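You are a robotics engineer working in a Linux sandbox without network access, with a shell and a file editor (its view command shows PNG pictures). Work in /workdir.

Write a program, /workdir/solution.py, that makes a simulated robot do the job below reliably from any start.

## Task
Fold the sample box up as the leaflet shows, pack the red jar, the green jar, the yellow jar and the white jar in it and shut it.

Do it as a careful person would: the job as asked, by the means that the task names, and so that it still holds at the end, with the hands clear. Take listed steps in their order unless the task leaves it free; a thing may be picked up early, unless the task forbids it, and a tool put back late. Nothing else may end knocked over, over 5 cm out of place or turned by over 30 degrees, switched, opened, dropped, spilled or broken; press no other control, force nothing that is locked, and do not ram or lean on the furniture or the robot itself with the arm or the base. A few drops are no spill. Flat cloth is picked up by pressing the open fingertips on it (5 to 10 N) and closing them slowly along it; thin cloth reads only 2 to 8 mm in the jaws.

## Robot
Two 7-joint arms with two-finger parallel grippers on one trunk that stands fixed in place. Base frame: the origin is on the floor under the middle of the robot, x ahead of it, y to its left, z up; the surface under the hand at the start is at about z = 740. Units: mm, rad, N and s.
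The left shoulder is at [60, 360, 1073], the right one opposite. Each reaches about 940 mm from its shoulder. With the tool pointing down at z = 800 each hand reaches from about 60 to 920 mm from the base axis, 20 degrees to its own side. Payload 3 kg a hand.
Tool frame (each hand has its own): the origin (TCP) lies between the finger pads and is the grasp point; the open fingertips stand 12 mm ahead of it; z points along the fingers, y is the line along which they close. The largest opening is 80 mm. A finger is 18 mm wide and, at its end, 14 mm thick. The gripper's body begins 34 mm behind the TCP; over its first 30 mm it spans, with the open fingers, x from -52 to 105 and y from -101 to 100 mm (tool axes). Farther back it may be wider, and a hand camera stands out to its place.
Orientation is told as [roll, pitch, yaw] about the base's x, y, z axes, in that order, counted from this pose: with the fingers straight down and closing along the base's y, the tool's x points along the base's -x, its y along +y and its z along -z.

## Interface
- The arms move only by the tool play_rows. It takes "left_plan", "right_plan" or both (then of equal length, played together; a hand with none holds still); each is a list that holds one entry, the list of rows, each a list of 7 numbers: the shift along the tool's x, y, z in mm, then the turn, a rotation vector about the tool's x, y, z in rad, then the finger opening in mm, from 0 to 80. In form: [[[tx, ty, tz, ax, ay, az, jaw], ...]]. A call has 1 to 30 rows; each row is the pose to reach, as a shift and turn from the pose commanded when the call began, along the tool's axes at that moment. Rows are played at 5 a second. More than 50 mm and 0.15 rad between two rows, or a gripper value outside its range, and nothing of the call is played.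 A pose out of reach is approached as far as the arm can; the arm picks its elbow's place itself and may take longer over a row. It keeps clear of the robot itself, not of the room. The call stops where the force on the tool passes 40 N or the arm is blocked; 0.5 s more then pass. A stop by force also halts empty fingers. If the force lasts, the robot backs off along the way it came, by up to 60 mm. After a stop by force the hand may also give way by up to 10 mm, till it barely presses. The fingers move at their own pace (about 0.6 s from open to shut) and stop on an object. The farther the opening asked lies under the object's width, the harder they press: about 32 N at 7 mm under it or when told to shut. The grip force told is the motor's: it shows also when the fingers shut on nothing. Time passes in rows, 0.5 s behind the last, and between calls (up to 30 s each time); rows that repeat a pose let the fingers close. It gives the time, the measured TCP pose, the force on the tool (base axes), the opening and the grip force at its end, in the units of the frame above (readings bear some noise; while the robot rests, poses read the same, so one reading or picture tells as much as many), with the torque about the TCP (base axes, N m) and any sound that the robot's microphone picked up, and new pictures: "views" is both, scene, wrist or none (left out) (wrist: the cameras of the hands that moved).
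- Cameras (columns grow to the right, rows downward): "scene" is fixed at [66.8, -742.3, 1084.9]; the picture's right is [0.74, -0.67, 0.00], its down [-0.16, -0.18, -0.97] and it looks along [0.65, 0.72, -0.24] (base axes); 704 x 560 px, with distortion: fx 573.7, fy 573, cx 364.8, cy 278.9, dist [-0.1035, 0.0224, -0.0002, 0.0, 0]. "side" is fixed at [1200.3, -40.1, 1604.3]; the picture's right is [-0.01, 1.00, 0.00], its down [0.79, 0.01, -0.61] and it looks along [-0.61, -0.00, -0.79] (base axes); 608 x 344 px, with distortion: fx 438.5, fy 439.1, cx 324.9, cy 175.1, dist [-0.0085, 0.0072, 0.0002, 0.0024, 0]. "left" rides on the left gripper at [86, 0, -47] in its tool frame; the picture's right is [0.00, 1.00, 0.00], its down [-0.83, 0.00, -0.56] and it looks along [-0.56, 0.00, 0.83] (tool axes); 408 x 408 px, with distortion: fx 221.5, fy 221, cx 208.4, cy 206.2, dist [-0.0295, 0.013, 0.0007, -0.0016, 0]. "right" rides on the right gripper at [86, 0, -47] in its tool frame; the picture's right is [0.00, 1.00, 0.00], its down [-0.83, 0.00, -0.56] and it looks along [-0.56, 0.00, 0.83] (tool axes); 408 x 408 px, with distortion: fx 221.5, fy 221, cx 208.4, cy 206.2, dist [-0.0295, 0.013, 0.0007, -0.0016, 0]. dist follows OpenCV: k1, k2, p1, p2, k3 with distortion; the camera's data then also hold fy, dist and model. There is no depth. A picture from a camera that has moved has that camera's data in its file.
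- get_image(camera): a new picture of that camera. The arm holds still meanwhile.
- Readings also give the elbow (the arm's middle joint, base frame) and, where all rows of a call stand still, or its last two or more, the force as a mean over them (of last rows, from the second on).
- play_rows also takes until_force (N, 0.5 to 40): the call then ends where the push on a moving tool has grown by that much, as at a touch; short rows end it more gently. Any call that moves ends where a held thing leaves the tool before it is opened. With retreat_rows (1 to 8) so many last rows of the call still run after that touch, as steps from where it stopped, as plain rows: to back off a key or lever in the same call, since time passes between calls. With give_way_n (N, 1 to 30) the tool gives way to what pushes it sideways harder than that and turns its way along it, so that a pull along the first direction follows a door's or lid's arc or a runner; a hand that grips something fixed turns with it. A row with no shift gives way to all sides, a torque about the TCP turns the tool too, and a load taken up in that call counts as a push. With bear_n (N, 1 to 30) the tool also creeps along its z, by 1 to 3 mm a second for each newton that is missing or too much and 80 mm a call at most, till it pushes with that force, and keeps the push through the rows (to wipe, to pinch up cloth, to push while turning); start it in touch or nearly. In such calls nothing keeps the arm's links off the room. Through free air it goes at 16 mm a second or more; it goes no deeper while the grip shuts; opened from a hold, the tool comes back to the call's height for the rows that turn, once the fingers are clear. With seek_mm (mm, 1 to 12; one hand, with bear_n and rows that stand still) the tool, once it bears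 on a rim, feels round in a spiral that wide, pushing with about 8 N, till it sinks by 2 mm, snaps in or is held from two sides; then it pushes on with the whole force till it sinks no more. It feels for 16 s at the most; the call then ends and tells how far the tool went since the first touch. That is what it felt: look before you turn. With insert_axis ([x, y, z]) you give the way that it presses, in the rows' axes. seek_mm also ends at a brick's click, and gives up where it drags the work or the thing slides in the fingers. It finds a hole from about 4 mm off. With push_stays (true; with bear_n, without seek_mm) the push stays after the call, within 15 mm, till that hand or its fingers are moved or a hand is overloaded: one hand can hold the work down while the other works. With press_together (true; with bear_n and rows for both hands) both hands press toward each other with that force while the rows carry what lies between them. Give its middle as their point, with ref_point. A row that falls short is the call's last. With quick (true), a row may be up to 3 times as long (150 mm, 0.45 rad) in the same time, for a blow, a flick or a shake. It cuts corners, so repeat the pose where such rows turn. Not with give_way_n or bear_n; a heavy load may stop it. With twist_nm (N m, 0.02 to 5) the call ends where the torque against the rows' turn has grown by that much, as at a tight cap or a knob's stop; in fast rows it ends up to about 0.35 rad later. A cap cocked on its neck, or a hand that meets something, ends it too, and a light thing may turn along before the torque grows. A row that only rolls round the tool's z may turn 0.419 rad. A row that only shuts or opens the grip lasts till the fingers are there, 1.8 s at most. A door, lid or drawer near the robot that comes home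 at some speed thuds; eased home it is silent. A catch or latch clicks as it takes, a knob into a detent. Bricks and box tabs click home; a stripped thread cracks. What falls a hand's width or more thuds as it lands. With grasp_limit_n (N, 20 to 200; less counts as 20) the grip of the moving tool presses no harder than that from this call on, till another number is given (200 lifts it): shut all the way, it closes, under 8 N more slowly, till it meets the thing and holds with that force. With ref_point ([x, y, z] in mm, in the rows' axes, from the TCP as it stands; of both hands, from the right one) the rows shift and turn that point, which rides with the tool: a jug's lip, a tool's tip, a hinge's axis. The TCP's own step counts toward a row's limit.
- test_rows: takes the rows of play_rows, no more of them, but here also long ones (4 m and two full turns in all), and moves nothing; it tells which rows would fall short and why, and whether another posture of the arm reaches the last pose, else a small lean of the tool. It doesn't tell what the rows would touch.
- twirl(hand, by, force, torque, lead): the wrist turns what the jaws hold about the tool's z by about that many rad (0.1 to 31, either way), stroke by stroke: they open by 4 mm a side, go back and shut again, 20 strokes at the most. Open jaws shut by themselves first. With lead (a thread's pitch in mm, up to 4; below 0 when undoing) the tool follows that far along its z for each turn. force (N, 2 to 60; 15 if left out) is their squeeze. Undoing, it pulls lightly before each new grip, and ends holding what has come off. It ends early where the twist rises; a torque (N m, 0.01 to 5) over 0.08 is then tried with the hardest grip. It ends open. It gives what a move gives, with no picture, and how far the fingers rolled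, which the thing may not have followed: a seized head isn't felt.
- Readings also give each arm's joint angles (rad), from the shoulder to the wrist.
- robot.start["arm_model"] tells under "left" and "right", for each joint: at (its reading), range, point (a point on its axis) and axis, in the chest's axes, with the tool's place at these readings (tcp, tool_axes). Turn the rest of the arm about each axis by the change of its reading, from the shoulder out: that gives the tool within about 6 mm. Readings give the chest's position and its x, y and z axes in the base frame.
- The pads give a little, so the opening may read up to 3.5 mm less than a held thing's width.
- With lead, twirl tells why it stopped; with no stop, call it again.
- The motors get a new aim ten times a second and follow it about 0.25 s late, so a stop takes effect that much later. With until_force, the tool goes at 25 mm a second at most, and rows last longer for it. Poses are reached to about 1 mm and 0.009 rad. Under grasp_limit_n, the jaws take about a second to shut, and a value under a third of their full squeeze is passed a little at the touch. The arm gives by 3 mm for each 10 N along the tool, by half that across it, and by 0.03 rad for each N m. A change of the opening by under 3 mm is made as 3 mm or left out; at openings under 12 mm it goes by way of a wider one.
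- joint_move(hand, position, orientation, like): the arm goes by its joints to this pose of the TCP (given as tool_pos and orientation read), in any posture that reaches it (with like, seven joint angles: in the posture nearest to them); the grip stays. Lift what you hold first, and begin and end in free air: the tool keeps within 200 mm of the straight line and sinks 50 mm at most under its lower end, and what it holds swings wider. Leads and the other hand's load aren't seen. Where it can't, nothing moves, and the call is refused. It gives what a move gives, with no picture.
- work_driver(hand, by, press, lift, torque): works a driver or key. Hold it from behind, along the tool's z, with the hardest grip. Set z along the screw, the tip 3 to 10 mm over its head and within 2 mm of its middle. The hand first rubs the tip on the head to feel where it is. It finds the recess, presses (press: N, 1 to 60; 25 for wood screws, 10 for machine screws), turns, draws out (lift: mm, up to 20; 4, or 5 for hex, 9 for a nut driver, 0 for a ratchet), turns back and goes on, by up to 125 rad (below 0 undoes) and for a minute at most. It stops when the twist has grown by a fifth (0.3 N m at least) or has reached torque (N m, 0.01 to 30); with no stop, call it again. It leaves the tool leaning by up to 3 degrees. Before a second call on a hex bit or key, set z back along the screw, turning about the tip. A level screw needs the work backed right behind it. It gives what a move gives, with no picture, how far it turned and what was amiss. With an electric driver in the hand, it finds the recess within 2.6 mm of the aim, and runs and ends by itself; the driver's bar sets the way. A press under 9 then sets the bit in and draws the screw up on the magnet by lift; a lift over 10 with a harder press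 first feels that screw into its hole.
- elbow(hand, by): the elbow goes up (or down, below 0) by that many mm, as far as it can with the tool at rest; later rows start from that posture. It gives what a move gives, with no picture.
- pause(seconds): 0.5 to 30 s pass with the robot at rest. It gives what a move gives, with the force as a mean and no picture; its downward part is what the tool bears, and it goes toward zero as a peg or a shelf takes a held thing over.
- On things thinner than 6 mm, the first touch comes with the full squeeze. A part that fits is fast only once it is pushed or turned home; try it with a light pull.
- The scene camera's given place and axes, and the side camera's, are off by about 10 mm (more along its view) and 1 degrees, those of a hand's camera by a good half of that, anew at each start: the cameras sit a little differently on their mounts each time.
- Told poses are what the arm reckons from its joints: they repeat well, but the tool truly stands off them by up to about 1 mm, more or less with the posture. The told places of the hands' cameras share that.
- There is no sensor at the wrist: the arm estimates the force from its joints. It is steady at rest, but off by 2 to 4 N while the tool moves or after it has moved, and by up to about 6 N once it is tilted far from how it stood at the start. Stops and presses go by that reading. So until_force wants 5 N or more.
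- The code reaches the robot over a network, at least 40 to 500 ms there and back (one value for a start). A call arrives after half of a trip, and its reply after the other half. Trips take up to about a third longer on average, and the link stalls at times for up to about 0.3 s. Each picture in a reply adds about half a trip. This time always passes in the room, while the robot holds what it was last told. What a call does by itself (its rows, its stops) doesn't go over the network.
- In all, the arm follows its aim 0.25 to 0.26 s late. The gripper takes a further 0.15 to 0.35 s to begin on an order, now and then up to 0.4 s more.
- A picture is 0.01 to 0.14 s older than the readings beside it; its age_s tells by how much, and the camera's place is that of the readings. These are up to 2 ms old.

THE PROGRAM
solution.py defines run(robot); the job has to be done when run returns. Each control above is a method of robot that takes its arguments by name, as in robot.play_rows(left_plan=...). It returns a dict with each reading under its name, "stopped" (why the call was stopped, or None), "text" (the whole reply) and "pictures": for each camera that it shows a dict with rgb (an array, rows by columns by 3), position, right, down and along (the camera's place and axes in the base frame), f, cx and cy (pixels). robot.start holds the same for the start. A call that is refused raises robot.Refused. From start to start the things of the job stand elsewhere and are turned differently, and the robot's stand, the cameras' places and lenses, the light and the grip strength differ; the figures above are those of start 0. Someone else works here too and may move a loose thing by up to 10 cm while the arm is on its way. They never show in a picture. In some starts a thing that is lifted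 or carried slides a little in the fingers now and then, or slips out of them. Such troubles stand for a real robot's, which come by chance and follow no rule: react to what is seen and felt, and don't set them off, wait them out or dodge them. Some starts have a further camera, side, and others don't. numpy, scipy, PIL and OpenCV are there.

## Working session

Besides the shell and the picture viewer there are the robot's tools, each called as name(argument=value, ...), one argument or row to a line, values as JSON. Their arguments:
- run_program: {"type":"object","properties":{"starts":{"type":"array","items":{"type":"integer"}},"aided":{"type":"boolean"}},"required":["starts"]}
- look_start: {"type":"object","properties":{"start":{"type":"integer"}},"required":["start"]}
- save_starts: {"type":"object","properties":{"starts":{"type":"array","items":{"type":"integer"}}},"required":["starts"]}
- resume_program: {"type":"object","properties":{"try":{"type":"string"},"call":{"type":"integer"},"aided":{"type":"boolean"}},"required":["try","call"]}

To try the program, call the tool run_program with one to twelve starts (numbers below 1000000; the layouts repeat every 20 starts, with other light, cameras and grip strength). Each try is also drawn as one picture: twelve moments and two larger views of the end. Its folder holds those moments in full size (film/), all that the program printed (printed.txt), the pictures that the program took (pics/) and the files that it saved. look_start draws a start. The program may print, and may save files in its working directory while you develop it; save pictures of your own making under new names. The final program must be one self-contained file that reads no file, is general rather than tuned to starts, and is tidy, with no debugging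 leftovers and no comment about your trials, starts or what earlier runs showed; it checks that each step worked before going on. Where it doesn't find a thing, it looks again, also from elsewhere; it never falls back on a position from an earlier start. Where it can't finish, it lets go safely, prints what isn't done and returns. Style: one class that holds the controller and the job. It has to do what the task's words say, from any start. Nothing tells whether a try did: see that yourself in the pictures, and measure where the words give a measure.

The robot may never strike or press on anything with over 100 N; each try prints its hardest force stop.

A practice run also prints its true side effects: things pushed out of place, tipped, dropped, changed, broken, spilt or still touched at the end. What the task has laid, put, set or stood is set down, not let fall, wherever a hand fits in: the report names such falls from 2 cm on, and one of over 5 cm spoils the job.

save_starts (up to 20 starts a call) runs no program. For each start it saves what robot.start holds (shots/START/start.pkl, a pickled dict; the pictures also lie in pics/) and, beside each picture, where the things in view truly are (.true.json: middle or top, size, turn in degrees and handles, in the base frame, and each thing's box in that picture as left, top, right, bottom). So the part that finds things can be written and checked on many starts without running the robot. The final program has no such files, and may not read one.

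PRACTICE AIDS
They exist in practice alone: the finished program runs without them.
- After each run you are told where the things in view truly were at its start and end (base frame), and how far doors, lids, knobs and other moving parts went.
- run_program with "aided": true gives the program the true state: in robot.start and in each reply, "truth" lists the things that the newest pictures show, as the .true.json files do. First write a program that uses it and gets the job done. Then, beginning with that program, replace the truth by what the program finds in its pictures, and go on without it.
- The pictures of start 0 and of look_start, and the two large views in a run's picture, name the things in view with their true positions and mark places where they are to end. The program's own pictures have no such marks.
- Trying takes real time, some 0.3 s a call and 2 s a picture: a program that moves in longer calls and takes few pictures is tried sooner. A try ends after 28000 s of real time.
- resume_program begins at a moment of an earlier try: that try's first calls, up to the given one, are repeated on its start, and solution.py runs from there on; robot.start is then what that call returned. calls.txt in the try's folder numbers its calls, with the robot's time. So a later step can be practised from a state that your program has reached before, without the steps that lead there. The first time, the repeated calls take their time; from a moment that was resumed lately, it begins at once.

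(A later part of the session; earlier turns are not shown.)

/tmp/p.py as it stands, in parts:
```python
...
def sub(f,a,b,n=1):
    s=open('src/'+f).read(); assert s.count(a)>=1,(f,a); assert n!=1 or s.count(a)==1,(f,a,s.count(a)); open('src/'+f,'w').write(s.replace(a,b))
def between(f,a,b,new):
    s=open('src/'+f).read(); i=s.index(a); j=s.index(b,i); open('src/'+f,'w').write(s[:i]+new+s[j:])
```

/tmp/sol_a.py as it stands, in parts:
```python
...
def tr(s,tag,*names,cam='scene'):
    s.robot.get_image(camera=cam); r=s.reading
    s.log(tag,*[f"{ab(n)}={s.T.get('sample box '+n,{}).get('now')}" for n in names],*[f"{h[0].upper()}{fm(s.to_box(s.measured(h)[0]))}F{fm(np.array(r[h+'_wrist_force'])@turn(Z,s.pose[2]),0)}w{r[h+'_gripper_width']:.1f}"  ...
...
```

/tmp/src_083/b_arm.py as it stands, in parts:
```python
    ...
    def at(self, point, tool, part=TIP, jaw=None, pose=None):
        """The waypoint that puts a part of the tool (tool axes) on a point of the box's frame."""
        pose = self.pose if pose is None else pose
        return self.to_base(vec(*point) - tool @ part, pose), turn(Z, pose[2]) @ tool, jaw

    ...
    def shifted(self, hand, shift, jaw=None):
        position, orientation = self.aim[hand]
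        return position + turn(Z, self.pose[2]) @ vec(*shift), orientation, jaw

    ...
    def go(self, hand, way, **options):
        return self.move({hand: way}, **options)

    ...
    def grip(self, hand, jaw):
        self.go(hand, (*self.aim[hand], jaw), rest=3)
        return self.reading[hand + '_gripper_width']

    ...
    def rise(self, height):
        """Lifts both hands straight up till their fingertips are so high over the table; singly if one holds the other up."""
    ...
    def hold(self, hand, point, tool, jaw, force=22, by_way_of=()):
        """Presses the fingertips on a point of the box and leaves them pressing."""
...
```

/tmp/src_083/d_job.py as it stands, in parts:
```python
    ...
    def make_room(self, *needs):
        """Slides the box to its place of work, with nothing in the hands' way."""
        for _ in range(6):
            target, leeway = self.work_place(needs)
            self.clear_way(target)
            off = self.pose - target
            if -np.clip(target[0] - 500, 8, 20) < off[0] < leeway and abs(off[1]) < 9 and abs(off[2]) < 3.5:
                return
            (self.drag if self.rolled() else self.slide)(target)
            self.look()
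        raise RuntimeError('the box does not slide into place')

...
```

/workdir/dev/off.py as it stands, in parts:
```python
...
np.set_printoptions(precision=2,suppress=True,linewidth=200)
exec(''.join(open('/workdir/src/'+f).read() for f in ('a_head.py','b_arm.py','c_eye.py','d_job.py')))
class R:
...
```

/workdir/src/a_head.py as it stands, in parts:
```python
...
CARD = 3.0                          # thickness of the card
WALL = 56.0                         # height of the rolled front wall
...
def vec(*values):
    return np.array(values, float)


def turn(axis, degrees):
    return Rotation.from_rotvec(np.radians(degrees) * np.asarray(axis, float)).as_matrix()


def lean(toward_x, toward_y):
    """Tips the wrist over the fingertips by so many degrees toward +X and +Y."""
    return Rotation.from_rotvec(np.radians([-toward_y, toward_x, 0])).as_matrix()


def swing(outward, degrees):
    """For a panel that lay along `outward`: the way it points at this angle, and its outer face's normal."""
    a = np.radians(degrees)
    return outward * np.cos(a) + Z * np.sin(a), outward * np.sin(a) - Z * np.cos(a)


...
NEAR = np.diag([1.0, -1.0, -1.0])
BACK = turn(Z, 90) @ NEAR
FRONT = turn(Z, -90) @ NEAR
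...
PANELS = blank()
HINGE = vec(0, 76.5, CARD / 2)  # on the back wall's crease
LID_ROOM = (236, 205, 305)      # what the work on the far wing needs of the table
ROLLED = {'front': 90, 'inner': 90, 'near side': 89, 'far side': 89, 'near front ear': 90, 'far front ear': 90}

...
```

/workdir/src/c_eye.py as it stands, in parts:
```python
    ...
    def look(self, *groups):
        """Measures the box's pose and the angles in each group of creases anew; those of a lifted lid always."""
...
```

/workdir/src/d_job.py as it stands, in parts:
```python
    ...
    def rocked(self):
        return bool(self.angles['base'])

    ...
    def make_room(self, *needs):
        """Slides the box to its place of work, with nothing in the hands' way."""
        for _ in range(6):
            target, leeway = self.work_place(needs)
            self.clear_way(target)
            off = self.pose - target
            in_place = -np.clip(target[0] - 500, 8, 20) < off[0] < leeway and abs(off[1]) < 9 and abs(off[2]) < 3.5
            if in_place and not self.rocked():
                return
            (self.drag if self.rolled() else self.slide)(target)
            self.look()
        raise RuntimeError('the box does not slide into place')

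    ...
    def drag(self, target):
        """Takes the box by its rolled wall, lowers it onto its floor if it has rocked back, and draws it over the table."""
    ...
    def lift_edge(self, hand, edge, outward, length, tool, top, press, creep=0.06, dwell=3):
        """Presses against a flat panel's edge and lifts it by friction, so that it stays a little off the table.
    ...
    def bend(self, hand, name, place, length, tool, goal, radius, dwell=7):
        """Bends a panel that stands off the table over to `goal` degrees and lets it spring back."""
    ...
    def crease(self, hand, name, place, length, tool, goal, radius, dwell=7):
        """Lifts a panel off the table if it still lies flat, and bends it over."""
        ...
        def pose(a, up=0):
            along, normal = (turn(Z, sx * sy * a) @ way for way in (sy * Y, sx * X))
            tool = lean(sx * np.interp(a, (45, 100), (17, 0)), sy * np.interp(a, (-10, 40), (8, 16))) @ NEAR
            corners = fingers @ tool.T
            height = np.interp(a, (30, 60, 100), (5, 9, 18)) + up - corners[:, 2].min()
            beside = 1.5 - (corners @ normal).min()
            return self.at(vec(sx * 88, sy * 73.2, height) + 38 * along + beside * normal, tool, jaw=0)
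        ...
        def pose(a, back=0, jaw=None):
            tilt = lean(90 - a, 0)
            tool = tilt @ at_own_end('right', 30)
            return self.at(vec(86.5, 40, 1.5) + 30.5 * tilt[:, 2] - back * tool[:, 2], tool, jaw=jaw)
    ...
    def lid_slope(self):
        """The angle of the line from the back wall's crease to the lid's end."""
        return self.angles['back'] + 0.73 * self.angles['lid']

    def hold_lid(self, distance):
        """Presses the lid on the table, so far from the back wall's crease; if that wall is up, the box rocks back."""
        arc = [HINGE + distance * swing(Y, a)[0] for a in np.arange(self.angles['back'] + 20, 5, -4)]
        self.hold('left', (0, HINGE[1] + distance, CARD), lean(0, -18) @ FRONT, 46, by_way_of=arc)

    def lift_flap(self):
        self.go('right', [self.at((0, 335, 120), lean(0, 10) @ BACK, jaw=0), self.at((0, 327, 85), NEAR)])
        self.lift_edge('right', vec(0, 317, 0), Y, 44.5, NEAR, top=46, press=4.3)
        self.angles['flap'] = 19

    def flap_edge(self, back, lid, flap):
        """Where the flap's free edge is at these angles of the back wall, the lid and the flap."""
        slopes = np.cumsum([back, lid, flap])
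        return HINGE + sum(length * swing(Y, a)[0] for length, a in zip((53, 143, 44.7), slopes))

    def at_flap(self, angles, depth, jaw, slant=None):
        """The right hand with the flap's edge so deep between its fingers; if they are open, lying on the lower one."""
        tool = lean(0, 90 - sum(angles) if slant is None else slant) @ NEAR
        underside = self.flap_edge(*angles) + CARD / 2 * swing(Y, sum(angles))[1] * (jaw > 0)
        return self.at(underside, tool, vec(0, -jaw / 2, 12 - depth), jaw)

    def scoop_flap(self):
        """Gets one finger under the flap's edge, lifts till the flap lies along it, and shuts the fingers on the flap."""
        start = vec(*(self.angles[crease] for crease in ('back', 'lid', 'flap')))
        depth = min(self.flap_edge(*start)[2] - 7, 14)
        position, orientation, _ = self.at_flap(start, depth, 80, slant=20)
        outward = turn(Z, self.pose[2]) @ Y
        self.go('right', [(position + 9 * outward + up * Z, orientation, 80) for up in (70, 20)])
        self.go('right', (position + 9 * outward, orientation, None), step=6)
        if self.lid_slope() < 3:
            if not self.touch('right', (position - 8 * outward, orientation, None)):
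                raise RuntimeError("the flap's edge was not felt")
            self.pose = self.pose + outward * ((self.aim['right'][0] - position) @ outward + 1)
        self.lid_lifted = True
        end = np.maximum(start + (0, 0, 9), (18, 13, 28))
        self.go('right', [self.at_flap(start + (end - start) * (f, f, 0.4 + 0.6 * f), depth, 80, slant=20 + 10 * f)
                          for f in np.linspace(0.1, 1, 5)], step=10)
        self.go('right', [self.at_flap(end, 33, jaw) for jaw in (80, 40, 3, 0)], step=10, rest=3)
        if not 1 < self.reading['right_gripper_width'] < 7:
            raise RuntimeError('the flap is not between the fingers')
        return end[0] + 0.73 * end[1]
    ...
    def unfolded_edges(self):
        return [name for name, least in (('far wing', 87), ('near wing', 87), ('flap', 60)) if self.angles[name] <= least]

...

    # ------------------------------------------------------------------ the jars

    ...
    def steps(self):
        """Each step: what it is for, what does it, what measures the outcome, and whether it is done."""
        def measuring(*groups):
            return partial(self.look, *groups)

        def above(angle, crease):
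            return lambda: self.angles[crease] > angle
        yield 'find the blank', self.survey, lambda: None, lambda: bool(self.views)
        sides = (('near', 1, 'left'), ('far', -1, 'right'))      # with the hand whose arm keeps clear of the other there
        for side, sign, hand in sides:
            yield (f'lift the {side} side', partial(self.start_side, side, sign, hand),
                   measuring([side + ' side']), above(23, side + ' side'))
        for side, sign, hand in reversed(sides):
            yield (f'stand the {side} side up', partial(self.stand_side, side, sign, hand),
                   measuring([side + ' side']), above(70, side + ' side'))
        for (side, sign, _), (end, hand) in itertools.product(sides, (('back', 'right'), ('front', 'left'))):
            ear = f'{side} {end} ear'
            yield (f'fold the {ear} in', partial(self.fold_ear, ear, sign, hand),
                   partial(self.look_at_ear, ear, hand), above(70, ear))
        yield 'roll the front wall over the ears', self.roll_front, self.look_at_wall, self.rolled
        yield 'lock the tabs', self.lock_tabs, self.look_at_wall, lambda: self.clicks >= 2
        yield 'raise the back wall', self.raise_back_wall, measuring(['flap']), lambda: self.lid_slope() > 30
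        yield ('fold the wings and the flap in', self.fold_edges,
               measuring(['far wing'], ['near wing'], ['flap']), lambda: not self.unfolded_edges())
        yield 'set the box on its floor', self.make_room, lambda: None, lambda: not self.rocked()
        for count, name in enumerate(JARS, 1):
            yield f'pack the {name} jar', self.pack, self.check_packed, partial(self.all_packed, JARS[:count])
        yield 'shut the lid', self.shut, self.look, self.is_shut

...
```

```bash
cd /workdir && cp -r src dev/src_087 && python3 - <<'E'
import sys; sys.path.insert(0,'/tmp')
from p import *
between('d_job.py','    def hold_lid(self','    # ------------------------------------------------------------------ the jars','''    def hold_lid(self, distance):
        """Presses the lid on the table, so far from the back wall's crease; if that wall is up, the box rocks back."""
        arc = [HINGE + distance * swing(Y, a)[0] for a in np.arange(self.angles['back'] - self.angles['base'] + 20, 5, -4)]
        self.hold('left', (0, HINGE[1] + distance, CARD), lean(0, -18) @ FRONT, 46, by_way_of=arc)

    def lift_flap(self):
        self.go('right', [self.at((0, 335, 120), lean(0, 10) @ BACK, jaw=0), self.at((0, 327, 85), NEAR)])
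        self.lift_edge('right', vec(0, 317, 0), Y, 44.5, NEAR, top=46, press=4.3)
        self.angles['flap'] = 20

    def flap_edge(self, back, lid, flap):
        """Where the flap's free edge is at these angles of the back wall, the lid and the flap."""
        slopes = np.cumsum([back, lid, flap])
        return HINGE + sum(length * swing(Y, a)[0] for length, a in zip((53, 143, 44.7), slopes))

    def at_flap(self, angles, depth, jaw, slant=90):
        """The right hand with the flap's edge so deep between its fingers; if they are open, bearing on the lower one."""
        tool = lean(0, min(slant, 90 - sum(angles))) @ NEAR
        edge = self.flap_edge(*angles) - 35 * X         # off the middle, where the arms keep farther apart
        bearing = CARD / 2 * swing(Y, sum(angles))[1] - 2.5 * Y
        return self.at(edge + bearing * (jaw > 0), tool, vec(0, -jaw / 2, 12 - depth), jaw)

    def scoop_flap(self):
        """Gets one finger under the flap's edge, lifts till the flap lies along it, and shuts the fingers on the flap."""
        start = vec(self.angles['back'], self.angles['lid'], 20)
        bent, end = start + (3, 3, 22), np.maximum(start + (3, 3, 0), (18, 13, 30))
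        depth = np.clip(self.flap_edge(*start)[2] - 8, 9, 20)
        stages = ((start, depth, 20), (start + (0, 0, 13), depth + 2, 20), (bent, 20, 25), ((bent + end) / 2, 27, 27))
        way = [self.at_flap(angles, deep, 80, slant) for angles, deep, slant in stages]
        outside, orientation = way[0][0] + 12 * turn(Z, self.pose[2]) @ Y, way[0][1]
        self.go('right', [(outside + up * Z, orientation, 80) for up in (70, 20)])
        self.lid_lifted = True
        self.go('right', [(outside, orientation, None), *way], step=5)
        self.go('right', [self.at_flap(end, 33, jaw) for jaw in (80, 40, 3, 0)], step=10, rest=3)
        if not 1 < self.reading['right_gripper_width'] < 7:
            raise RuntimeError('the flap is not between the fingers')
        return end[0] + 0.73 * end[1]

    def raise_back_wall(self):
        """Draws the lid up by its flap till the back wall stands against the ears, and eases it back."""
        self.make_room()
        if self.lid_slope() < 3 and self.angles['flap'] < 13:
            self.hold_lid(76)
            self.lift_flap()
            self.look()
        self.hold('left', (0, -73, WALL), lean(0, -30) @ FRONT, 70, 25)
        first = self.scoop_flap()
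        self.go('right', [self.at_flap((a, 0, np.interp(a, (27, 107), (31, -6))), np.interp(a, (27, 60), (34, 30)), 0)
                          for a in np.linspace(first + 5, 107, 16)], step=15)      # drawn taut, so that the lid bends little
        if self.reading['right_gripper_width'] < 1:
            raise RuntimeError('the flap slipped from the fingers')
        self.go('right', [self.at_flap((a, 0, np.interp(a, (42, 107), (50, -6))), 34, 0) for a in range(102, 41, -6)], step=20)
        self.grip('right', 50)
        self.go('right', self.shifted('right', 50 * Z))
        self.angles.update(back=34, lid=9, flap=20)

    def fold_in(self, name):
        """Folds a wing or the flap in, with the table backing the lid."""
        tool = lean(0, 20) @ BACK
        self.make_room(*[(236, 205, 305)] * (name == 'far wing'))
        self.hold_lid(85)
        if name == 'flap':
            if self.angles[name] < 10:
                self.lift_flap()
            self.bend('right', name, (0, 272.5), 44.5, tool, 122, 33)
        else:
            self.crease('right', name, (82 * PANELS[name][2][0], 243), 45.5, tool, 158, 32)
        self.go('right', self.at((0, 330, 200), BACK))
        self.rise(18)
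        self.go('left', self.shifted('left', 50 * Z), step=5)

''')
sub('d_job.py','''        yield ('fold the wings and the flap in', self.fold_edges,
               measuring(['far wing'], ['near wing'], ['flap']), lambda: not self.unfolded_edges())
        yield 'set the box on its floor', self.make_room, lambda: None, lambda: not self.rocked()
''','''        for name, least in (('far wing', 87), ('near wing', 87), ('flap', 60)):
            yield f'fold the {name} in', partial(self.fold_in, name), measuring([name]), above(least, name)
        yield 'set the box on its floor', lambda: self.drag(self.pose), self.look, lambda: not self.rocked()
''')
sub('d_job.py','''            in_place = -np.clip(target[0] - 500, 8, 20) < off[0] < leeway and abs(off[1]) < 9 and abs(off[2]) < 3.5
            if in_place and not self.rocked():
''','''            if -np.clip(target[0] - 500, 8, 20) < off[0] < leeway and abs(off[1]) < 9 and abs(off[2]) < 3.5:
''')
sub('a_head.py','''LID_ROOM = (236, 205, 305)      # what the work on the far wing needs of the table
''','')
E
grep -n "rocked" src/d_job.py src/c_eye.py
```

```text
src/d_job.py:6:    def rocked(self):
src/d_job.py:91:        """Takes the box by its rolled wall, lowers it onto its floor if it has rocked back, and draws it over the table."""
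src/d_job.py:703:        yield 'set the box on its floor', lambda: self.drag(self.pose), self.look, lambda: not self.rocked()
src/c_eye.py:367:        return ['back', 'lid'] * self.lid_lifted + ['base'] * self.rocked()
```

```bash
cd /workdir && python3 - <<'E'
import sys; sys.path.insert(0,'/tmp')
from p import *
sub('d_job.py','''            self.lift_flap()
            self.look()
''','''            self.lift_flap()
            self.look(['flap'])
            if self.angles['flap'] < 13:
                raise RuntimeError('the flap has stayed on the table')
''')
E
ls runs/087_start46/state_*; dev/x runs/087_start46/state_276.pkl <<'E'
s.angles['flap']=20
s.hold('left', (0, -73, WALL), lean(0, -30) @ FRONT, 70, 25)
tr(s,'held','back wall','lid','lid flap')
go=s.go
def g(hand,way,**k):
    if hand=='right' and isinstance(way,list) and len(way)<=5:
        for w in way: go(hand,w,**k); tr(s,'wp','back wall','lid','lid flap')
    else: return go(hand,way,**k)
s.go=g
s.scoop_flap()
tr(s,'scooped','back wall','lid','lid flap')
E
```

```text
runs/087_start46/state_013.pkl
runs/087_start46/state_024.pkl
runs/087_start46/state_035.pkl
runs/087_start46/state_064.pkl
runs/087_start46/state_094.pkl
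runs/087_start46/state_112.pkl
runs/087_start46/state_130.pkl
runs/087_start46/state_146.pkl
runs/087_start46/state_163.pkl
runs/087_start46/state_179.pkl
runs/087_start46/state_195.pkl
runs/087_start46/state_247.pkl
runs/087_start46/state_257.pkl
runs/087_start46/state_276.pkl
runs/087_start46/state_292.pkl
runs/087_start46/state_308.pkl
runs/087_start46/state_323.pkl
runs/087_start46/state_339.pkl
runs/087_start46/state_356.pkl
```

resume_program(
  try="087_start46",
  call=276,
  aided=true,
)

```text
start 46: the program ran to its end; ended at 565 s after 30 calls; force stops 0; side effects: sample box roll is still touched; sample box flap is still touched; picture: runs/088_start46/film.png
truly, at the start (base frame, mm): sample box middle [577.0, -138.0, 741.0], turned -151.0 degrees; red jar middle [685.0, 312.0, 755.0], turned 26.0 degrees; sample box inside top [577.0, -140.0, 743.0], turned -151.0 degrees; green jar middle [659.0, 214.0, 755.0], turned -39.0 degrees; yellow jar middle [526.0, 193.0, 755.0], turned -99.0 degrees; white jar middle [666.0, 142.0, 755.0], turned 10.0 degrees; sample box right side middle [478.0, -194.0, 741.0], turned to -0.0 degrees (shut 90.0, open 0.0); sample box right back ear middle [528.0, -283.0, 741.0], turned to 0.0 degrees (shut 90.0, open 0.0); sample box right front ear middle [428.0, -105.0, 741.0], turned to -0.0 degrees (shut 90.0, open 0.0); sample box back wall middle [627.0, -228.0, 741.0], turned to -0.0 degrees (shut 90.0, open 0.0); sample box front wall middle [526.0, -48.0, 741.0], turned to -0.0 degrees (shut 90.0, open 0.0); sample box wall top middle [511.0, -22.0, 741.0], turned to -0.0 degrees (shut 90.0, open 0.0); sample box right lid wing middle [588.0, -367.0, 741.0], turned to 0.0 degrees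 (shut 90.0, open 0.0); sample box inner wall middle [497.0, 3.0, 741.0], turned to -0.0 degrees (shut 90.0, open 0.0); sample box left side middle [675.0, -83.0, 741.0], turned to -0.0 degrees (shut 90.0, open 0.0); sample box lid middle [675.0, -314.0, 741.0], turned to 0.0 degrees (shut 90.0, open 0.0)
truly, at the end (base frame, mm): sample box middle [522.0, -117.0, 744.0], turned -180.0 degrees; red jar middle [685.0, 312.0, 755.0], turned 26.0 degrees; sample box inside top [522.0, -119.0, 745.0], turned -180.0 degrees; green jar middle [659.0, 214.0, 755.0], turned -39.0 degrees; yellow jar middle [526.0, 193.0, 755.0], turned -99.0 degrees; white jar middle [666.0, 142.0, 755.0], turned 10.0 degrees; sample box wall top middle [522.0, -43.0, 795.0], turned to 87.7 degrees (shut 90.0, open 0.0); sample box lid flap middle [524.0, -378.0, 855.0], turned to 30.7 degrees (shut 90.0, open 0.0); sample box inner wall middle [522.0, -47.0, 769.0], turned to 91.5 degrees (shut 90.0, open 0.0); sample box front wall middle [522.0, -40.0, 768.0], turned to 90.5 degrees (shut 90.0, open 0.0); sample box left front ear middle [580.0, -43.0, 768.0], turned to 90.5 degrees (shut 90.0, open 0.0); sample box right front ear middle [464.0, -44.0, 768.0], turned to 90.6 degrees (shut 90.0, open 0.0); sample box lid middle [523.0, -306.0, 800.0], turned to 9.7 degrees (shut 90.0, open 0.0); sample box left lid wing middle [625.0, -308.0, 802.0], turned to 0.3 degrees (shut 90.0, open 0.0); sample box left side middle [609.0, -116.0, 771.0], turned to 89.1 degrees (shut 90.0, open 0.0); sample box right side middle [435.0, -117.0, 771.0], turned to 89.1 degrees (shut 90.0, open 0.0)
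truly, parts that move: sample box right side turns from 90 (shut) to 0 (open) degrees: -0 at the start, -0 to 133 on the way, 89.1 at the end; sample box right back ear turns from 90 (shut) to 0 (open) degrees: 0 at the start, 0 to 149.7 on the way, 87.3 at the end; sample box right front ear turns from 90 (shut) to 0 (open) degrees: -0 at the start, -0 to 147.4 on the way, 90.6 at the end; sample box back wall turns from 90 (shut) to 0 (open) degrees: -0 at the start, -0.4 to 0.5 on the way, -0 at the end; sample box front wall turns from 90 (shut) to 0 (open) degrees: -0 at the start, -0.8 to 91 on the way, 90.5 at the end; sample box wall top turns from 90 (shut) to 0 (open) degrees: -0 at the start, -0.3 to 96.7 on the way, 87.7 at the end; sample box right lid wing turns from 90 (shut) to 0 (open) degrees: 0 at the start, 0 to 0.2 on the way, 0.2 at the end; sample box inner wall turns from 90 (shut) to 0 (open) degrees: -0 at the start, -0.9 to 109.4 on the way, 91.5 at the end
```

```bash
cd /workdir && cat runs/088_start46/log.txt | cut -c1-200
```

```text
[7 542s] held bw=None lid=0.0 lf=20.1 L(-0.2,-70.5,70.9)F(5,-3,25)w69.9 R(0.6,244.3,152.2)F(-1,-0,0)w79.9
[9 545s] wp bw=None lid=0.0 lf=20.1 L(-0.3,-70.6,70.9)F(5,-3,26)w69.9 R(-34.5,287.3,101.6)F(-2,0,-1)w79.9
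[11 546s] wp bw=None lid=0.0 lf=20.1 L(-0.4,-70.5,70.9)F(5,-2,25)w69.9 R(-34.5,288.5,51.9)F(-1,0,-0)w79.9
[13 548s] wp bw=None lid=0.0 lf=20.1 L(-0.4,-70.6,70.9)F(5,-3,25)w69.9 R(-34.4,287.5,32.0)F(-3,1,-0)w79.9
[15 550s] wp bw=None lid=-0.0 lf=23.7 L(-0.5,-70.6,70.9)F(5,-3,25)w69.9 R(-34.7,277.6,32.3)F(-2,4,0)w79.9
[17 551s] wp bw=None lid=0.1 lf=35.0 L(-0.6,-70.6,70.9)F(5,-2,25)w69.9 R(-35.0,272.8,39.8)F(-2,5,0)w79.9
[19 553s] wp bw=None lid=4.6 lf=24.2 L(-0.6,-70.9,70.9)F(4,-3,24)w69.9 R(-34.4,260.0,61.5)F(-2,1,-1)w79.9
[21 556s] wp bw=None lid=9.0 lf=23.8 L(-0.9,-71.5,70.9)F(4,-4,25)w69.9 R(-34.5,246.4,97.3)F(-3,2,-2)w79.9
[23 558s] wp bw=None lid=13.8 lf=24.1 L(-1.1,-71.7,70.9)F(4,-5,25)w69.9 R(-35.1,225.0,131.4)F(-4,2,-1)w79.9
[25 560s] wp bw=None lid=12.1 lf=24.2 L(-1.2,-71.0,70.9)F(4,-6,25)w69.9 R(-34.5,241.7,121.4)F(-3,2,-2)w40.5
[27 563s] wp bw=None lid=11.2 lf=28.9 L(-1.4,-71.0,70.9)F(3,-5,25)w69.9 R(-34.4,258.2,112.7)F(-3,1,-1)w2.7
[29 565s] wp bw=None lid=9.7 lf=30.7 L(-1.5,-71.5,70.5)F(3,-8,26)w69.9 R(-34.8,260.2,112.1)F(-2,-1,-0)w2.7
[30 565s] scooped bw=None lid=9.7 lf=30.7 L(-1.5,-71.5,70.5)F(3,-8,26)w69.9 R(-34.8,260.2,112.1)F(-2,-1,-0)w2.7
[30 565s] end
```

```bash
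cd /workdir && cat > /tmp/e1.txt <<'E'
s.angles['flap']=20
s.pose=s.pose+(0,DY,0)
s.make_room=lambda *a:None
sc=s.scoop_flap
def f():
    r=sc(); tr(s,'scooped','back wall','lid','lid flap'); return r
s.scoop_flap=f
s.raise_back_wall()
s.look(['flap'])
E
sed 's/DY/-3.5/' /tmp/e1.txt | dev/x runs/087_start46/state_276.pkl
```

```text
(no output)
```

resume_program(
  try="087_start46",
  call=276,
  aided=true,
)

```text
start 46: the program crashed; ended at 542 s after 6 calls; force stops 0; side effects: none; picture: runs/089_start46/film.png
truly, at the start (base frame, mm): sample box middle [577.0, -138.0, 741.0], turned -151.0 degrees; red jar middle [685.0, 312.0, 755.0], turned 26.0 degrees; sample box inside top [577.0, -140.0, 743.0], turned -151.0 degrees; green jar middle [659.0, 214.0, 755.0], turned -39.0 degrees; yellow jar middle [526.0, 193.0, 755.0], turned -99.0 degrees; white jar middle [666.0, 142.0, 755.0], turned 10.0 degrees; sample box right side middle [478.0, -194.0, 741.0], turned to -0.0 degrees (shut 90.0, open 0.0); sample box right back ear middle [528.0, -283.0, 741.0], turned to 0.0 degrees (shut 90.0, open 0.0); sample box right front ear middle [428.0, -105.0, 741.0], turned to -0.0 degrees (shut 90.0, open 0.0); sample box back wall middle [627.0, -228.0, 741.0], turned to -0.0 degrees (shut 90.0, open 0.0); sample box front wall middle [526.0, -48.0, 741.0], turned to -0.0 degrees (shut 90.0, open 0.0); sample box wall top middle [511.0, -22.0, 741.0], turned to -0.0 degrees (shut 90.0, open 0.0); sample box right lid wing middle [588.0, -367.0, 741.0], turned to 0.0 degrees (shut 90.0, open 0.0); sample box inner wall middle [497.0, 3.0, 741.0], turned to -0.0 degrees (shut 90.0, open 0.0); sample box left side middle [675.0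, -83.0, 741.0], turned to -0.0 degrees (shut 90.0, open 0.0); sample box lid middle [675.0, -314.0, 741.0], turned to 0.0 degrees (shut 90.0, open 0.0)
truly, at the end (base frame, mm): sample box middle [522.0, -103.0, 742.0], turned -180.0 degrees; sample box inside top [522.0, -105.0, 743.0], turned -180.0 degrees; green jar middle [659.0, 214.0, 755.0], turned -39.0 degrees; yellow jar middle [526.0, 193.0, 755.0], turned -99.0 degrees; white jar middle [666.0, 142.0, 755.0], turned 10.0 degrees; sample box wall top middle [521.0, -30.0, 795.0], turned to 89.3 degrees (shut 90.0, open 0.0); sample box inner wall middle [521.0, -34.0, 768.0], turned to 89.9 degrees (shut 90.0, open 0.0); sample box front wall middle [521.0, -27.0, 768.0], turned to 89.5 degrees (shut 90.0, open 0.0); sample box right front ear middle [463.0, -30.0, 768.0], turned to 89.6 degrees (shut 90.0, open 0.0); sample box left front ear middle [579.0, -30.0, 768.0], turned to 89.6 degrees (shut 90.0, open 0.0); sample box right side middle [435.0, -104.0, 768.0], turned to 89.1 degrees (shut 90.0, open 0.0); sample box left side middle [608.0, -103.0, 768.0], turned to 89.1 degrees (shut 90.0, open 0.0); sample box right back ear middle [464.0, -178.0, 768.0], turned to 87.1 degrees (shut 90.0, open 0.0); sample box left back ear middle [580.0, -178.0, 768.0], turned to 86.5 degrees (shut 90.0, open 0.0); sample box lid flap middle [523.0, -397.0, 749.0], turned to 20.1 degrees (shut 90.0, open 0.0); sample box lid middle [523.0, -305.0, 741.0], turned to 0.0 degrees (shut 90.0, open 0.0)
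truly, parts that move: sample box right side turns from 90 (shut) to 0 (open) degrees: -0 at the start, -0 to 89.1 on the way, 89.1 at the end; sample box right back ear turns from 90 (shut) to 0 (open) degrees: 0 at the start, 0 to 87.3 on the way, 87.1 at the end; sample box right front ear turns from 90 (shut) to 0 (open) degrees: -0 at the start, -0 to 89.6 on the way, 89.6 at the end; sample box back wall turns from 90 (shut) to 0 (open) degrees: -0 at the start, -0 to -0 on the way, -0 at the end; sample box front wall turns from 90 (shut) to 0 (open) degrees: -0 at the start, -0 to 89.5 on the way, 89.5 at the end; sample box wall top turns from 90 (shut) to 0 (open) degrees: -0 at the start, -0 to 89.3 on the way, 89.3 at the end; sample box right lid wing turns from 90 (shut) to 0 (open) degrees: 0 at the start, 0 to 0.2 on the way, 0.2 at the end; sample box inner wall turns from 90 (shut) to 0 (open) degrees: -0 at the start, -0 to 92.6 on the way, 89.9 at the end
Traceback (most recent call last):
  File "solution.py", line 1533, in run
    d.run(); d.log('end')
    ~~~~~^^
  File "solution.py", line 1547, in experiment
    s.raise_back_wall()
    ~~~~~~~~~~~~~~~~~^^
  File "solution.py", line 1138, in raise_back_wall
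    self.hold('left', (0, -73, WALL), lean(0, -30) @ FRONT, 70, 25)
    ~~~~~~~~~^^^^^^^^^^^^^^^^^^^^^^^^^^^^^^^^^^^^^^^^^^^^^^^^^^^^^^
  File "solution.py", line 318, in hold
    raise RuntimeError('the box is not under the holding hand')
RuntimeError: the box is not under the holding hand
```

```bash
cd /workdir && cat runs/089_start46/log.txt | cut -c1-200; sed 's/DY/4/' /tmp/e1.txt | dev/x runs/087_start46/state_276.pkl
```

```text
cat: runs/089_start46/log.txt: No such file or directory
```

resume_program(
  try="087_start46",
  call=276,
  aided=true,
)

```text
start 46: the program ran to its end; ended at 577 s after 20 calls; force stops 0; side effects: none; picture: runs/090_start46/film.png
truly, at the start (base frame, mm): sample box middle [577.0, -138.0, 741.0], turned -151.0 degrees; red jar middle [685.0, 312.0, 755.0], turned 26.0 degrees; sample box inside top [577.0, -140.0, 743.0], turned -151.0 degrees; green jar middle [659.0, 214.0, 755.0], turned -39.0 degrees; yellow jar middle [526.0, 193.0, 755.0], turned -99.0 degrees; white jar middle [666.0, 142.0, 755.0], turned 10.0 degrees; sample box right side middle [478.0, -194.0, 741.0], turned to -0.0 degrees (shut 90.0, open 0.0); sample box right back ear middle [528.0, -283.0, 741.0], turned to 0.0 degrees (shut 90.0, open 0.0); sample box right front ear middle [428.0, -105.0, 741.0], turned to -0.0 degrees (shut 90.0, open 0.0); sample box back wall middle [627.0, -228.0, 741.0], turned to -0.0 degrees (shut 90.0, open 0.0); sample box front wall middle [526.0, -48.0, 741.0], turned to -0.0 degrees (shut 90.0, open 0.0); sample box wall top middle [511.0, -22.0, 741.0], turned to -0.0 degrees (shut 90.0, open 0.0); sample box right lid wing middle [588.0, -367.0, 741.0], turned to 0.0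 degrees (shut 90.0, open 0.0); sample box inner wall middle [497.0, 3.0, 741.0], turned to -0.0 degrees (shut 90.0, open 0.0); sample box left side middle [675.0, -83.0, 741.0], turned to -0.0 degrees (shut 90.0, open 0.0); sample box lid middle [675.0, -314.0, 741.0], turned to 0.0 degrees (shut 90.0, open 0.0)
truly, at the end (base frame, mm): sample box middle [522.0, -121.0, 741.0], turned -180.0 degrees; red jar middle [685.0, 312.0, 755.0], turned 26.0 degrees; sample box inside top [522.0, -122.0, 743.0], turned -180.0 degrees; green jar middle [659.0, 214.0, 755.0], turned -39.0 degrees; yellow jar middle [526.0, 193.0, 755.0], turned -99.0 degrees; white jar middle [666.0, 142.0, 755.0], turned 10.0 degrees; sample box lid flap middle [523.0, -374.0, 867.0], turned to 13.6 degrees (shut 90.0, open 0.0); sample box lid middle [523.0, -301.0, 811.0], turned to 1.2 degrees (shut 90.0, open 0.0); sample box right lid wing middle [421.0, -304.0, 813.0], turned to 0.2 degrees (shut 90.0, open 0.0); sample box left lid wing middle [625.0, -303.0, 813.0], turned to 0.3 degrees (shut 90.0, open 0.0); sample box wall top middle [522.0, -47.0, 795.0], turned to 86.7 degrees (shut 90.0, open 0.0); sample box front wall middle [522.0, -44.0, 768.0], turned to 89.5 degrees (shut 90.0, open 0.0); sample box inner wall middle [522.0, -51.0, 769.0], turned to 92.5 degrees (shut 90.0, open 0.0); sample box right front ear middle [464.0, -47.0, 768.0], turned to 89.6 degrees (shut 90.0, open 0.0); sample box left front ear middle [580.0, -47.0, 768.0], turned to 89.6 degrees (shut 90.0, open 0.0); sample box back wall middle [523.0, -220.0, 756.0], turned to 33.1 degrees (shut 90.0, open 0.0)
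truly, parts that move: sample box right side turns from 90 (shut) to 0 (open) degrees: -0 at the start, -0 to 89.1 on the way, 89.1 at the end; sample box right back ear turns from 90 (shut) to 0 (open) degrees: 0 at the start, 0 to 87.3 on the way, 87.3 at the end; sample box right front ear turns from 90 (shut) to 0 (open) degrees: -0 at the start, -0 to 90.6 on the way, 89.6 at the end; sample box back wall turns from 90 (shut) to 0 (open) degrees: -0 at the start, -0 to 33.1 on the way, 33.1 at the end; sample box front wall turns from 90 (shut) to 0 (open) degrees: -0 at the start, -0 to 90.5 on the way, 89.5 at the end; sample box wall top turns from 90 (shut) to 0 (open) degrees: -0 at the start, -0 to 86.7 on the way, 86.7 at the end; sample box right lid wing turns from 90 (shut) to 0 (open) degrees: 0 at the start, 0 to 0.2 on the way, 0.2 at the end; sample box inner wall turns from 90 (shut) to 0 (open) degrees: -0 at the start, -0 to 92.6 on the way, 92.5 at the end
```

```bash
cd /workdir && cat runs/090_start46/log.txt | cut -c1-200; cut -c1-190 runs/090_start46/trace.txt | sed -n 5,22p
```

```text
[10 554s] scooped bw=None lid=10.3 lf=31.5 L(-1.9,-72.1,69.5)F(3,-8,25)w70.2 R(-34.7,260.1,112.0)F(-3,-1,-1)w3.0
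[20 576s] look q0.98 (522,-120,180) err(-0.3,-0.6)y0.4 bac=34/33 lid=0/1 fla=13/14
[20 576s] end
5 540.0 play_rows play<hold<raise_back_wall L(-0.2,-71.2,70.3)F(1,-4,4)w70q0.7 R(-0.1,248.3,151.8)F(-1,0,0)w80q-0.0  
6 541.6 play_rows play<press<hold L(-0.4,-70.7,70.2)F(6,-6,25)w70q0.7 R(0.3,248.3,152.1)F(-1,0,0)w80q-0.0  
7 545.1 play_rows play<scoop_flap<f L(-0.5,-70.6,70.2)F(5,-6,25)w70q0.7 R(-34.0,288.2,51.6)F(-2,0,-1)w80q-0.1  
8 550.4 play_rows play<scoop_flap<f L(-0.9,-71.0,69.7)F(4,-8,24)w70q0.7 R(-34.5,246.4,97.0)F(-3,3,-1)w80q0.0  
9 553.9 play_rows play<scoop_flap<f L(-1.9,-72.1,69.5)F(3,-8,25)w70q0.7 R(-34.7,260.1,112.0)F(-3,-1,-1)w3q-0.0  
10 None get_image tr<f<raise_back_wall<experiment   
11 560.8 play_rows play<raise_back_wall<experiment L(-2.2,-72.7,69.2)F(3,-9,25)w70q0.7 R(-35.2,32.1,220.5)F(-3,2,-1)w3q0.2  
12 561.8 play_rows play<raise_back_wall<experiment L(-2.2,-73.0,69.0)F(4,-9,26)w70q0.7 R(-35.3,14.3,216.0)F(-1,0,0)w3q0.2  
13 566.7 play_rows play<raise_back_wall<experiment L(-2.1,-69.4,68.8)F(0,0,24)w70q0.7 R(-34.5,221.8,156.4)F(-1,0,1)w3q-0.0  
14 569.0 play_rows play<grip<raise_back_wall L(-2.0,-70.9,68.8)F(1,-3,27)w70q0.7 R(-34.7,221.4,156.1)F(-0,-0,-0)w49q-0.0  
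15 570.0 play_rows play<raise_back_wall<experiment L(-2.0,-70.6,68.8)F(1,-3,24)w70q0.7 R(-34.3,221.0,205.7)F(-2,1,-1)w49q0.0  
16 572.1 play_rows play<rise<perch<look L(0.6,-70.9,248.0)F(1,-4,-0)w70q0.9 R(-35.3,222.0,262.7)F(-0,-0,-1)w49q0.0  
17 575.5 play_rows play<perch<look<look L(-0.7,-130.4,261.9)F(-0,-3,-0)w80q0.7 R(0.3,200.1,262.7)F(-1,-1,0)w80q-0.1  
18 576.5 elbow perch<look<look<experiment L(-0.6,-130.3,261.8)F(-0,-3,-0)w80q0.7 R(0.3,200.1,262.6)F(-0,-1,0)w80q-0.1  
19 None get_image photos<perch<look<look<experiment   
20 None get_image photos<perch<look<look<experiment   
```

```bash
cd /workdir && sed -i "s/self.hold('left', (0, -73, WALL), lean(0, -30) @ FRONT, 70, 25)/self.hold('left', (0, -75.5, WALL), lean(0, -30) @ FRONT, 70, 25)/" src/d_job.py && sed 's/DY/-4/' /tmp/e1.txt | dev/x runs/087_start46/state_276.pkl
```

```text
(no output)
```

resume_program(
  try="087_start46",
  call=276,
  aided=true,
)

```text
start 46: the program ran to its end; ended at 577 s after 20 calls; force stops 0; side effects: none; picture: runs/091_start46/film.png
truly, at the start (base frame, mm): sample box middle [577.0, -138.0, 741.0], turned -151.0 degrees; red jar middle [685.0, 312.0, 755.0], turned 26.0 degrees; sample box inside top [577.0, -140.0, 743.0], turned -151.0 degrees; green jar middle [659.0, 214.0, 755.0], turned -39.0 degrees; yellow jar middle [526.0, 193.0, 755.0], turned -99.0 degrees; white jar middle [666.0, 142.0, 755.0], turned 10.0 degrees; sample box right side middle [478.0, -194.0, 741.0], turned to -0.0 degrees (shut 90.0, open 0.0); sample box right back ear middle [528.0, -283.0, 741.0], turned to 0.0 degrees (shut 90.0, open 0.0); sample box right front ear middle [428.0, -105.0, 741.0], turned to -0.0 degrees (shut 90.0, open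 0.0); sample box back wall middle [627.0, -228.0, 741.0], turned to -0.0 degrees (shut 90.0, open 0.0); sample box front wall middle [526.0, -48.0, 741.0], turned to -0.0 degrees (shut 90.0, open 0.0); sample box wall top middle [511.0, -22.0, 741.0], turned to -0.0 degrees (shut 90.0, open 0.0); sample box right lid wing middle [588.0, -367.0, 741.0], turned to 0.0 degrees (shut 90.0, open 0.0); sample box inner wall middle [497.0, 3.0, 741.0], turned to -0.0 degrees (shut 90.0, open 0.0); sample box left side middle [675.0, -83.0, 741.0], turned to -0.0 degrees (shut 90.0, open 0.0); sample box lid middle [675.0, -314.0, 741.0], turned to 0.0 degrees (shut 90.0, open 0.0)
truly, at the end (base frame, mm): sample box middle [521.0, -116.0, 741.0], turned -180.0 degrees; red jar middle [685.0, 312.0, 755.0], turned 26.0 degrees; sample box inside top [521.0, -117.0, 743.0], turned -180.0 degrees; green jar middle [659.0, 214.0, 755.0], turned -39.0 degrees; yellow jar middle [526.0, 193.0, 755.0], turned -99.0 degrees; white jar middle [666.0, 142.0, 755.0], turned 10.0 degrees; sample box lid flap middle [523.0, -366.0, 871.0], turned to 20.3 degrees (shut 90.0, open 0.0); sample box lid middle [522.0, -295.0, 812.0], turned to 2.0 degrees (shut 90.0, open 0.0); sample box wall top middle [521.0, -42.0, 794.0], turned to 94.8 degrees (shut 90.0, open 0.0); sample box left lid wing middle [624.0, -297.0, 814.0], turned to 0.3 degrees (shut 90.0, open 0.0); sample box right lid wing middle [420.0, -299.0, 814.0], turned to 0.2 degrees (shut 90.0, open 0.0); sample box front wall middle [521.0, -39.0, 768.0], turned to 89.5 degrees (shut 90.0, open 0.0); sample box inner wall middle [521.0, -46.0, 768.0], turned to 84.4 degrees (shut 90.0, open 0.0); sample box left front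 ear middle [578.0, -42.0, 768.0], turned to 89.6 degrees (shut 90.0, open 0.0); sample box back wall middle [522.0, -215.0, 756.0], turned to 33.1 degrees (shut 90.0, open 0.0); sample box left back ear middle [579.0, -190.0, 768.0], turned to 87.1 degrees (shut 90.0, open 0.0)
truly, parts that move: sample box right side turns from 90 (shut) to 0 (open) degrees: -0 at the start, -0 to 89.8 on the way, 89.8 at the end; sample box right back ear turns from 90 (shut) to 0 (open) degrees: 0 at the start, 0 to 87.3 on the way, 87.3 at the end; sample box right front ear turns from 90 (shut) to 0 (open) degrees: -0 at the start, -0 to 90.6 on the way, 89.6 at the end; sample box back wall turns from 90 (shut) to 0 (open) degrees: -0 at the start, -0 to 33.1 on the way, 33.1 at the end; sample box front wall turns from 90 (shut) to 0 (open) degrees: -0 at the start, -0 to 90.5 on the way, 89.5 at the end; sample box wall top turns from 90 (shut) to 0 (open) degrees: -0 at the start, -0 to 94.8 on the way, 94.8 at the end; sample box right lid wing turns from 90 (shut) to 0 (open) degrees: 0 at the start, 0 to 0.2 on the way, 0.2 at the end; sample box inner wall turns from 90 (shut) to 0 (open) degrees: -0 at the start, -0 to 92.6 on the way, 84.4 at the end
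```

```bash
cd /workdir && cat runs/091_start46/log.txt | cut -c1-200; cut -c1-190 runs/091_start46/trace.txt | sed -n 5,16p; sed 's/DY/3.5/' /tmp/e1.txt | dev/x runs/087_start46/state_276.pkl
```

```text
[10 554s] scooped bw=None lid=10.0 lf=32.1 L(-1.5,-74.6,70.4)F(3,-7,24)w69.9 R(-34.4,259.6,111.2)F(-3,-2,-0)w2.7
[20 577s] look q0.97 (521,-116,180) err(0.0,-0.2)y0.5 bac=34/33 lid=1/2 fla=19/20
[20 577s] end
5 540.1 play_rows play<hold<raise_back_wall L(-0.3,-73.6,71.3)F(1,-2,3)w70q0.7 R(-0.1,240.3,151.8)F(-1,0,-0)w80q-0.0  
6 541.8 play_rows play<press<hold L(-0.2,-72.7,70.5)F(5,-2,24)w70q0.7 R(0.3,240.3,152.1)F(-1,0,-0)w80q-0.0  
7 545.2 play_rows play<scoop_flap<f L(-0.4,-72.6,70.4)F(5,-3,25)w70q0.7 R(-34.3,288.2,51.7)F(-2,0,0)w80q-0.1  
8 550.5 play_rows play<scoop_flap<f L(-0.6,-72.7,70.4)F(4,-2,24)w70q0.7 R(-34.8,247.8,97.7)F(-2,4,-0)w80q-0.0  
9 554.0 play_rows play<scoop_flap<f L(-1.5,-74.6,70.4)F(3,-7,24)w70q0.7 R(-34.4,259.6,111.2)F(-3,-2,-0)w3q-0.0  
10 None get_image tr<f<raise_back_wall<experiment   
11 560.9 play_rows play<raise_back_wall<experiment L(-1.9,-73.6,70.3)F(2,-5,25)w70q0.7 R(-35.4,32.1,220.5)F(-2,1,-1)w3q0.1  
12 562.0 play_rows play<raise_back_wall<experiment L(-1.8,-73.9,70.3)F(3,-6,26)w70q0.7 R(-35.3,15.1,215.8)F(-3,1,0)w3q0.2  
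13 566.8 play_rows play<raise_back_wall<experiment L(-2.0,-73.1,69.9)F(1,-3,25)w70q0.7 R(-34.6,220.9,155.5)F(-2,-2,-2)w3q-0.0  
14 569.1 play_rows play<grip<raise_back_wall L(-2.0,-71.9,70.1)F(1,-1,24)w70q0.7 R(-34.7,221.8,155.9)F(-0,0,-1)w50q-0.0  
15 570.3 play_rows play<raise_back_wall<experiment L(-2.0,-71.8,70.1)F(1,-1,24)w70q0.7 R(-33.9,221.2,205.5)F(-1,0,-1)w50q-0.0  
16 572.4 play_rows play<rise<perch<look L(-0.6,-73.4,247.8)F(-0,-4,0)w70q0.9 R(-35.4,221.5,262.2)F(-1,-1,-2)w50q-0.0  
```

resume_program(
  try="087_start46",
  call=276,
  aided=true,
)

```text
start 46: the program crashed; ended at 555 s after 9 calls; force stops 0; side effects: sample box front is still touched; sample box roll is still touched; sample box lid is still touched; sample box flap is still touched; picture: runs/092_start46/film.png
truly, at the start (base frame, mm): sample box middle [577.0, -138.0, 741.0], turned -151.0 degrees; red jar middle [685.0, 312.0, 755.0], turned 26.0 degrees; sample box inside top [577.0, -140.0, 743.0], turned -151.0 degrees; green jar middle [659.0, 214.0, 755.0], turned -39.0 degrees; yellow jar middle [526.0, 193.0, 755.0], turned -99.0 degrees; white jar middle [666.0, 142.0, 755.0], turned 10.0 degrees; sample box right side middle [478.0, -194.0, 741.0], turned to -0.0 degrees (shut 90.0, open 0.0); sample box right back ear middle [528.0, -283.0, 741.0], turned to 0.0 degrees (shut 90.0, open 0.0); sample box right front ear middle [428.0, -105.0, 741.0], turned to -0.0 degrees (shut 90.0, open 0.0); sample box back wall middle [627.0, -228.0, 741.0], turned to -0.0 degrees (shut 90.0, open 0.0); sample box front wall middle [526.0, -48.0, 741.0], turned to -0.0 degrees (shut 90.0, open 0.0); sample box wall top middle [511.0, -22.0, 741.0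], turned to -0.0 degrees (shut 90.0, open 0.0); sample box right lid wing middle [588.0, -367.0, 741.0], turned to 0.0 degrees (shut 90.0, open 0.0); sample box inner wall middle [497.0, 3.0, 741.0], turned to -0.0 degrees (shut 90.0, open 0.0); sample box left side middle [675.0, -83.0, 741.0], turned to -0.0 degrees (shut 90.0, open 0.0); sample box lid middle [675.0, -314.0, 741.0], turned to 0.0 degrees (shut 90.0, open 0.0)
truly, at the end (base frame, mm): sample box middle [522.0, -119.0, 747.0], turned -180.0 degrees; sample box inside top [522.0, -120.0, 749.0], turned -180.0 degrees; green jar middle [659.0, 214.0, 755.0], turned -39.0 degrees; yellow jar middle [526.0, 193.0, 755.0], turned -99.0 degrees; white jar middle [666.0, 142.0, 755.0], turned 10.0 degrees; sample box wall top middle [522.0, -42.0, 795.0], turned to 86.7 degrees (shut 90.0, open 0.0); sample box lid flap middle [523.0, -383.0, 861.0], turned to 16.6 degrees (shut 90.0, open 0.0); sample box front wall middle [522.0, -40.0, 768.0], turned to 90.5 degrees (shut 90.0, open 0.0); sample box inner wall middle [522.0, -48.0, 769.0], turned to 92.5 degrees (shut 90.0, open 0.0); sample box left front ear middle [580.0, -44.0, 768.0], turned to 90.2 degrees (shut 90.0, open 0.0); sample box lid middle [523.0, -306.0, 809.0], turned to 8.0 degrees (shut 90.0, open 0.0); sample box left lid wing middle [625.0, -308.0, 811.0], turned to 0.3 degrees (shut 90.0, open 0.0); sample box left side middle [609.0, -116.0, 774.0], turned to 89.1 degrees (shut 90.0, open 0.0); sample box right side middle [435.0, -117.0, 774.0], turned to 89.1 degrees (shut 90.0, open 0.0); sample box right lid wing middle [421.0, -309.0, 811.0], turned to 0.2 degrees (shut 90.0, open 0.0); sample box left back ear middle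 [580.0, -191.0, 780.0], turned to 86.7 degrees (shut 90.0, open 0.0)
truly, parts that move: sample box right side turns from 90 (shut) to 0 (open) degrees: -0 at the start, -0 to 89.1 on the way, 89.1 at the end; sample box right back ear turns from 90 (shut) to 0 (open) degrees: 0 at the start, 0 to 87.3 on the way, 87.3 at the end; sample box right front ear turns from 90 (shut) to 0 (open) degrees: -0 at the start, -0 to 90.8 on the way, 90.3 at the end; sample box back wall turns from 90 (shut) to 0 (open) degrees: -0 at the start, -0 to -0 on the way, -0 at the end; sample box front wall turns from 90 (shut) to 0 (open) degrees: -0 at the start, -0 to 90.5 on the way, 90.5 at the end; sample box wall top turns from 90 (shut) to 0 (open) degrees: -0 at the start, -0 to 86.7 on the way, 86.7 at the end; sample box right lid wing turns from 90 (shut) to 0 (open) degrees: 0 at the start, 0 to 0.2 on the way, 0.2 at the end; sample box inner wall turns from 90 (shut) to 0 (open) degrees: -0 at the start, -0 to 92.6 on the way, 92.5 at the end
Traceback (most recent call last):
  File "solution.py", line 1533, in run
    d.run(); d.log('end')
    ~~~~~^^
  File "solution.py", line 1547, in experiment
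    s.raise_back_wall()
    ~~~~~~~~~~~~~~~~~^^
  File "solution.py", line 1139, in raise_back_wall
    first = self.scoop_flap()
  File "solution.py", line 1545, in f
    r=sc(); tr(s,'scooped','back wall','lid','lid flap'); return r
  File "solution.py", line 1126, in scoop_flap
    raise RuntimeError('the flap is not between the fingers')
RuntimeError: the flap is not between the fingers
```

```bash
cd /workdir && cat runs/092_start46/log.txt | cut -c1-200; cut -c1-190 runs/092_start46/trace.txt | sed -n 5,16p
```

```text
5 540.5 play_rows play<hold<raise_back_wall L(-0.7,-73.6,68.9)F(-0,-2,4)w70q0.7 R(-0.1,247.8,151.8)F(-1,0,-0)w80q-0.0  
6 542.1 play_rows play<press<hold L(-0.7,-73.6,68.7)F(3,-4,25)w70q0.7 R(0.3,247.8,152.1)F(-1,0,-0)w80q-0.0  
7 545.7 play_rows play<scoop_flap<f L(-0.8,-73.7,68.7)F(4,-4,25)w70q0.7 R(-34.4,287.8,52.0)F(-2,0,-1)w80q-0.1  
8 551.0 play_rows play<scoop_flap<f L(-1.2,-74.0,68.6)F(3,-6,24)w70q0.7 R(-34.6,246.3,97.3)F(-3,1,-1)w80q0.0  
9 554.5 play_rows play<scoop_flap<f L(-2.0,-75.2,68.3)F(3,-6,25)w70q0.7 R(-35.0,260.3,112.5)F(-4,0,0)w8q-0.0  cat: runs/092_start46/log.txt: No such file or directory
```

```bash
cd /workdir && python3 - <<'E'
import sys; sys.path.insert(0,'/tmp')
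from p import *
sub('d_job.py',"swing(Y, sum(angles))[1] - 2.5 * Y","swing(Y, sum(angles))[1] - 2 * Y")
sub('d_job.py',"self.at_flap(end, 33, jaw)","self.at_flap(end, 32, jaw)")
sub('d_job.py',"""        if not 1 < self.reading['right_gripper_width'] < 7:
            raise RuntimeError('the flap is not""","""        if not 1 < self.reading['right_gripper_width'] < 15:
            raise RuntimeError('the flap is not""")
sub('d_job.py',"(0, -75.5, WALL), lean(0, -30)","(0, -75, WALL), lean(0, -30)")
E
sed 's/DY/3.5/' /tmp/e1.txt | dev/x runs/087_start46/state_276.pkl
```

```text
(no output)
```

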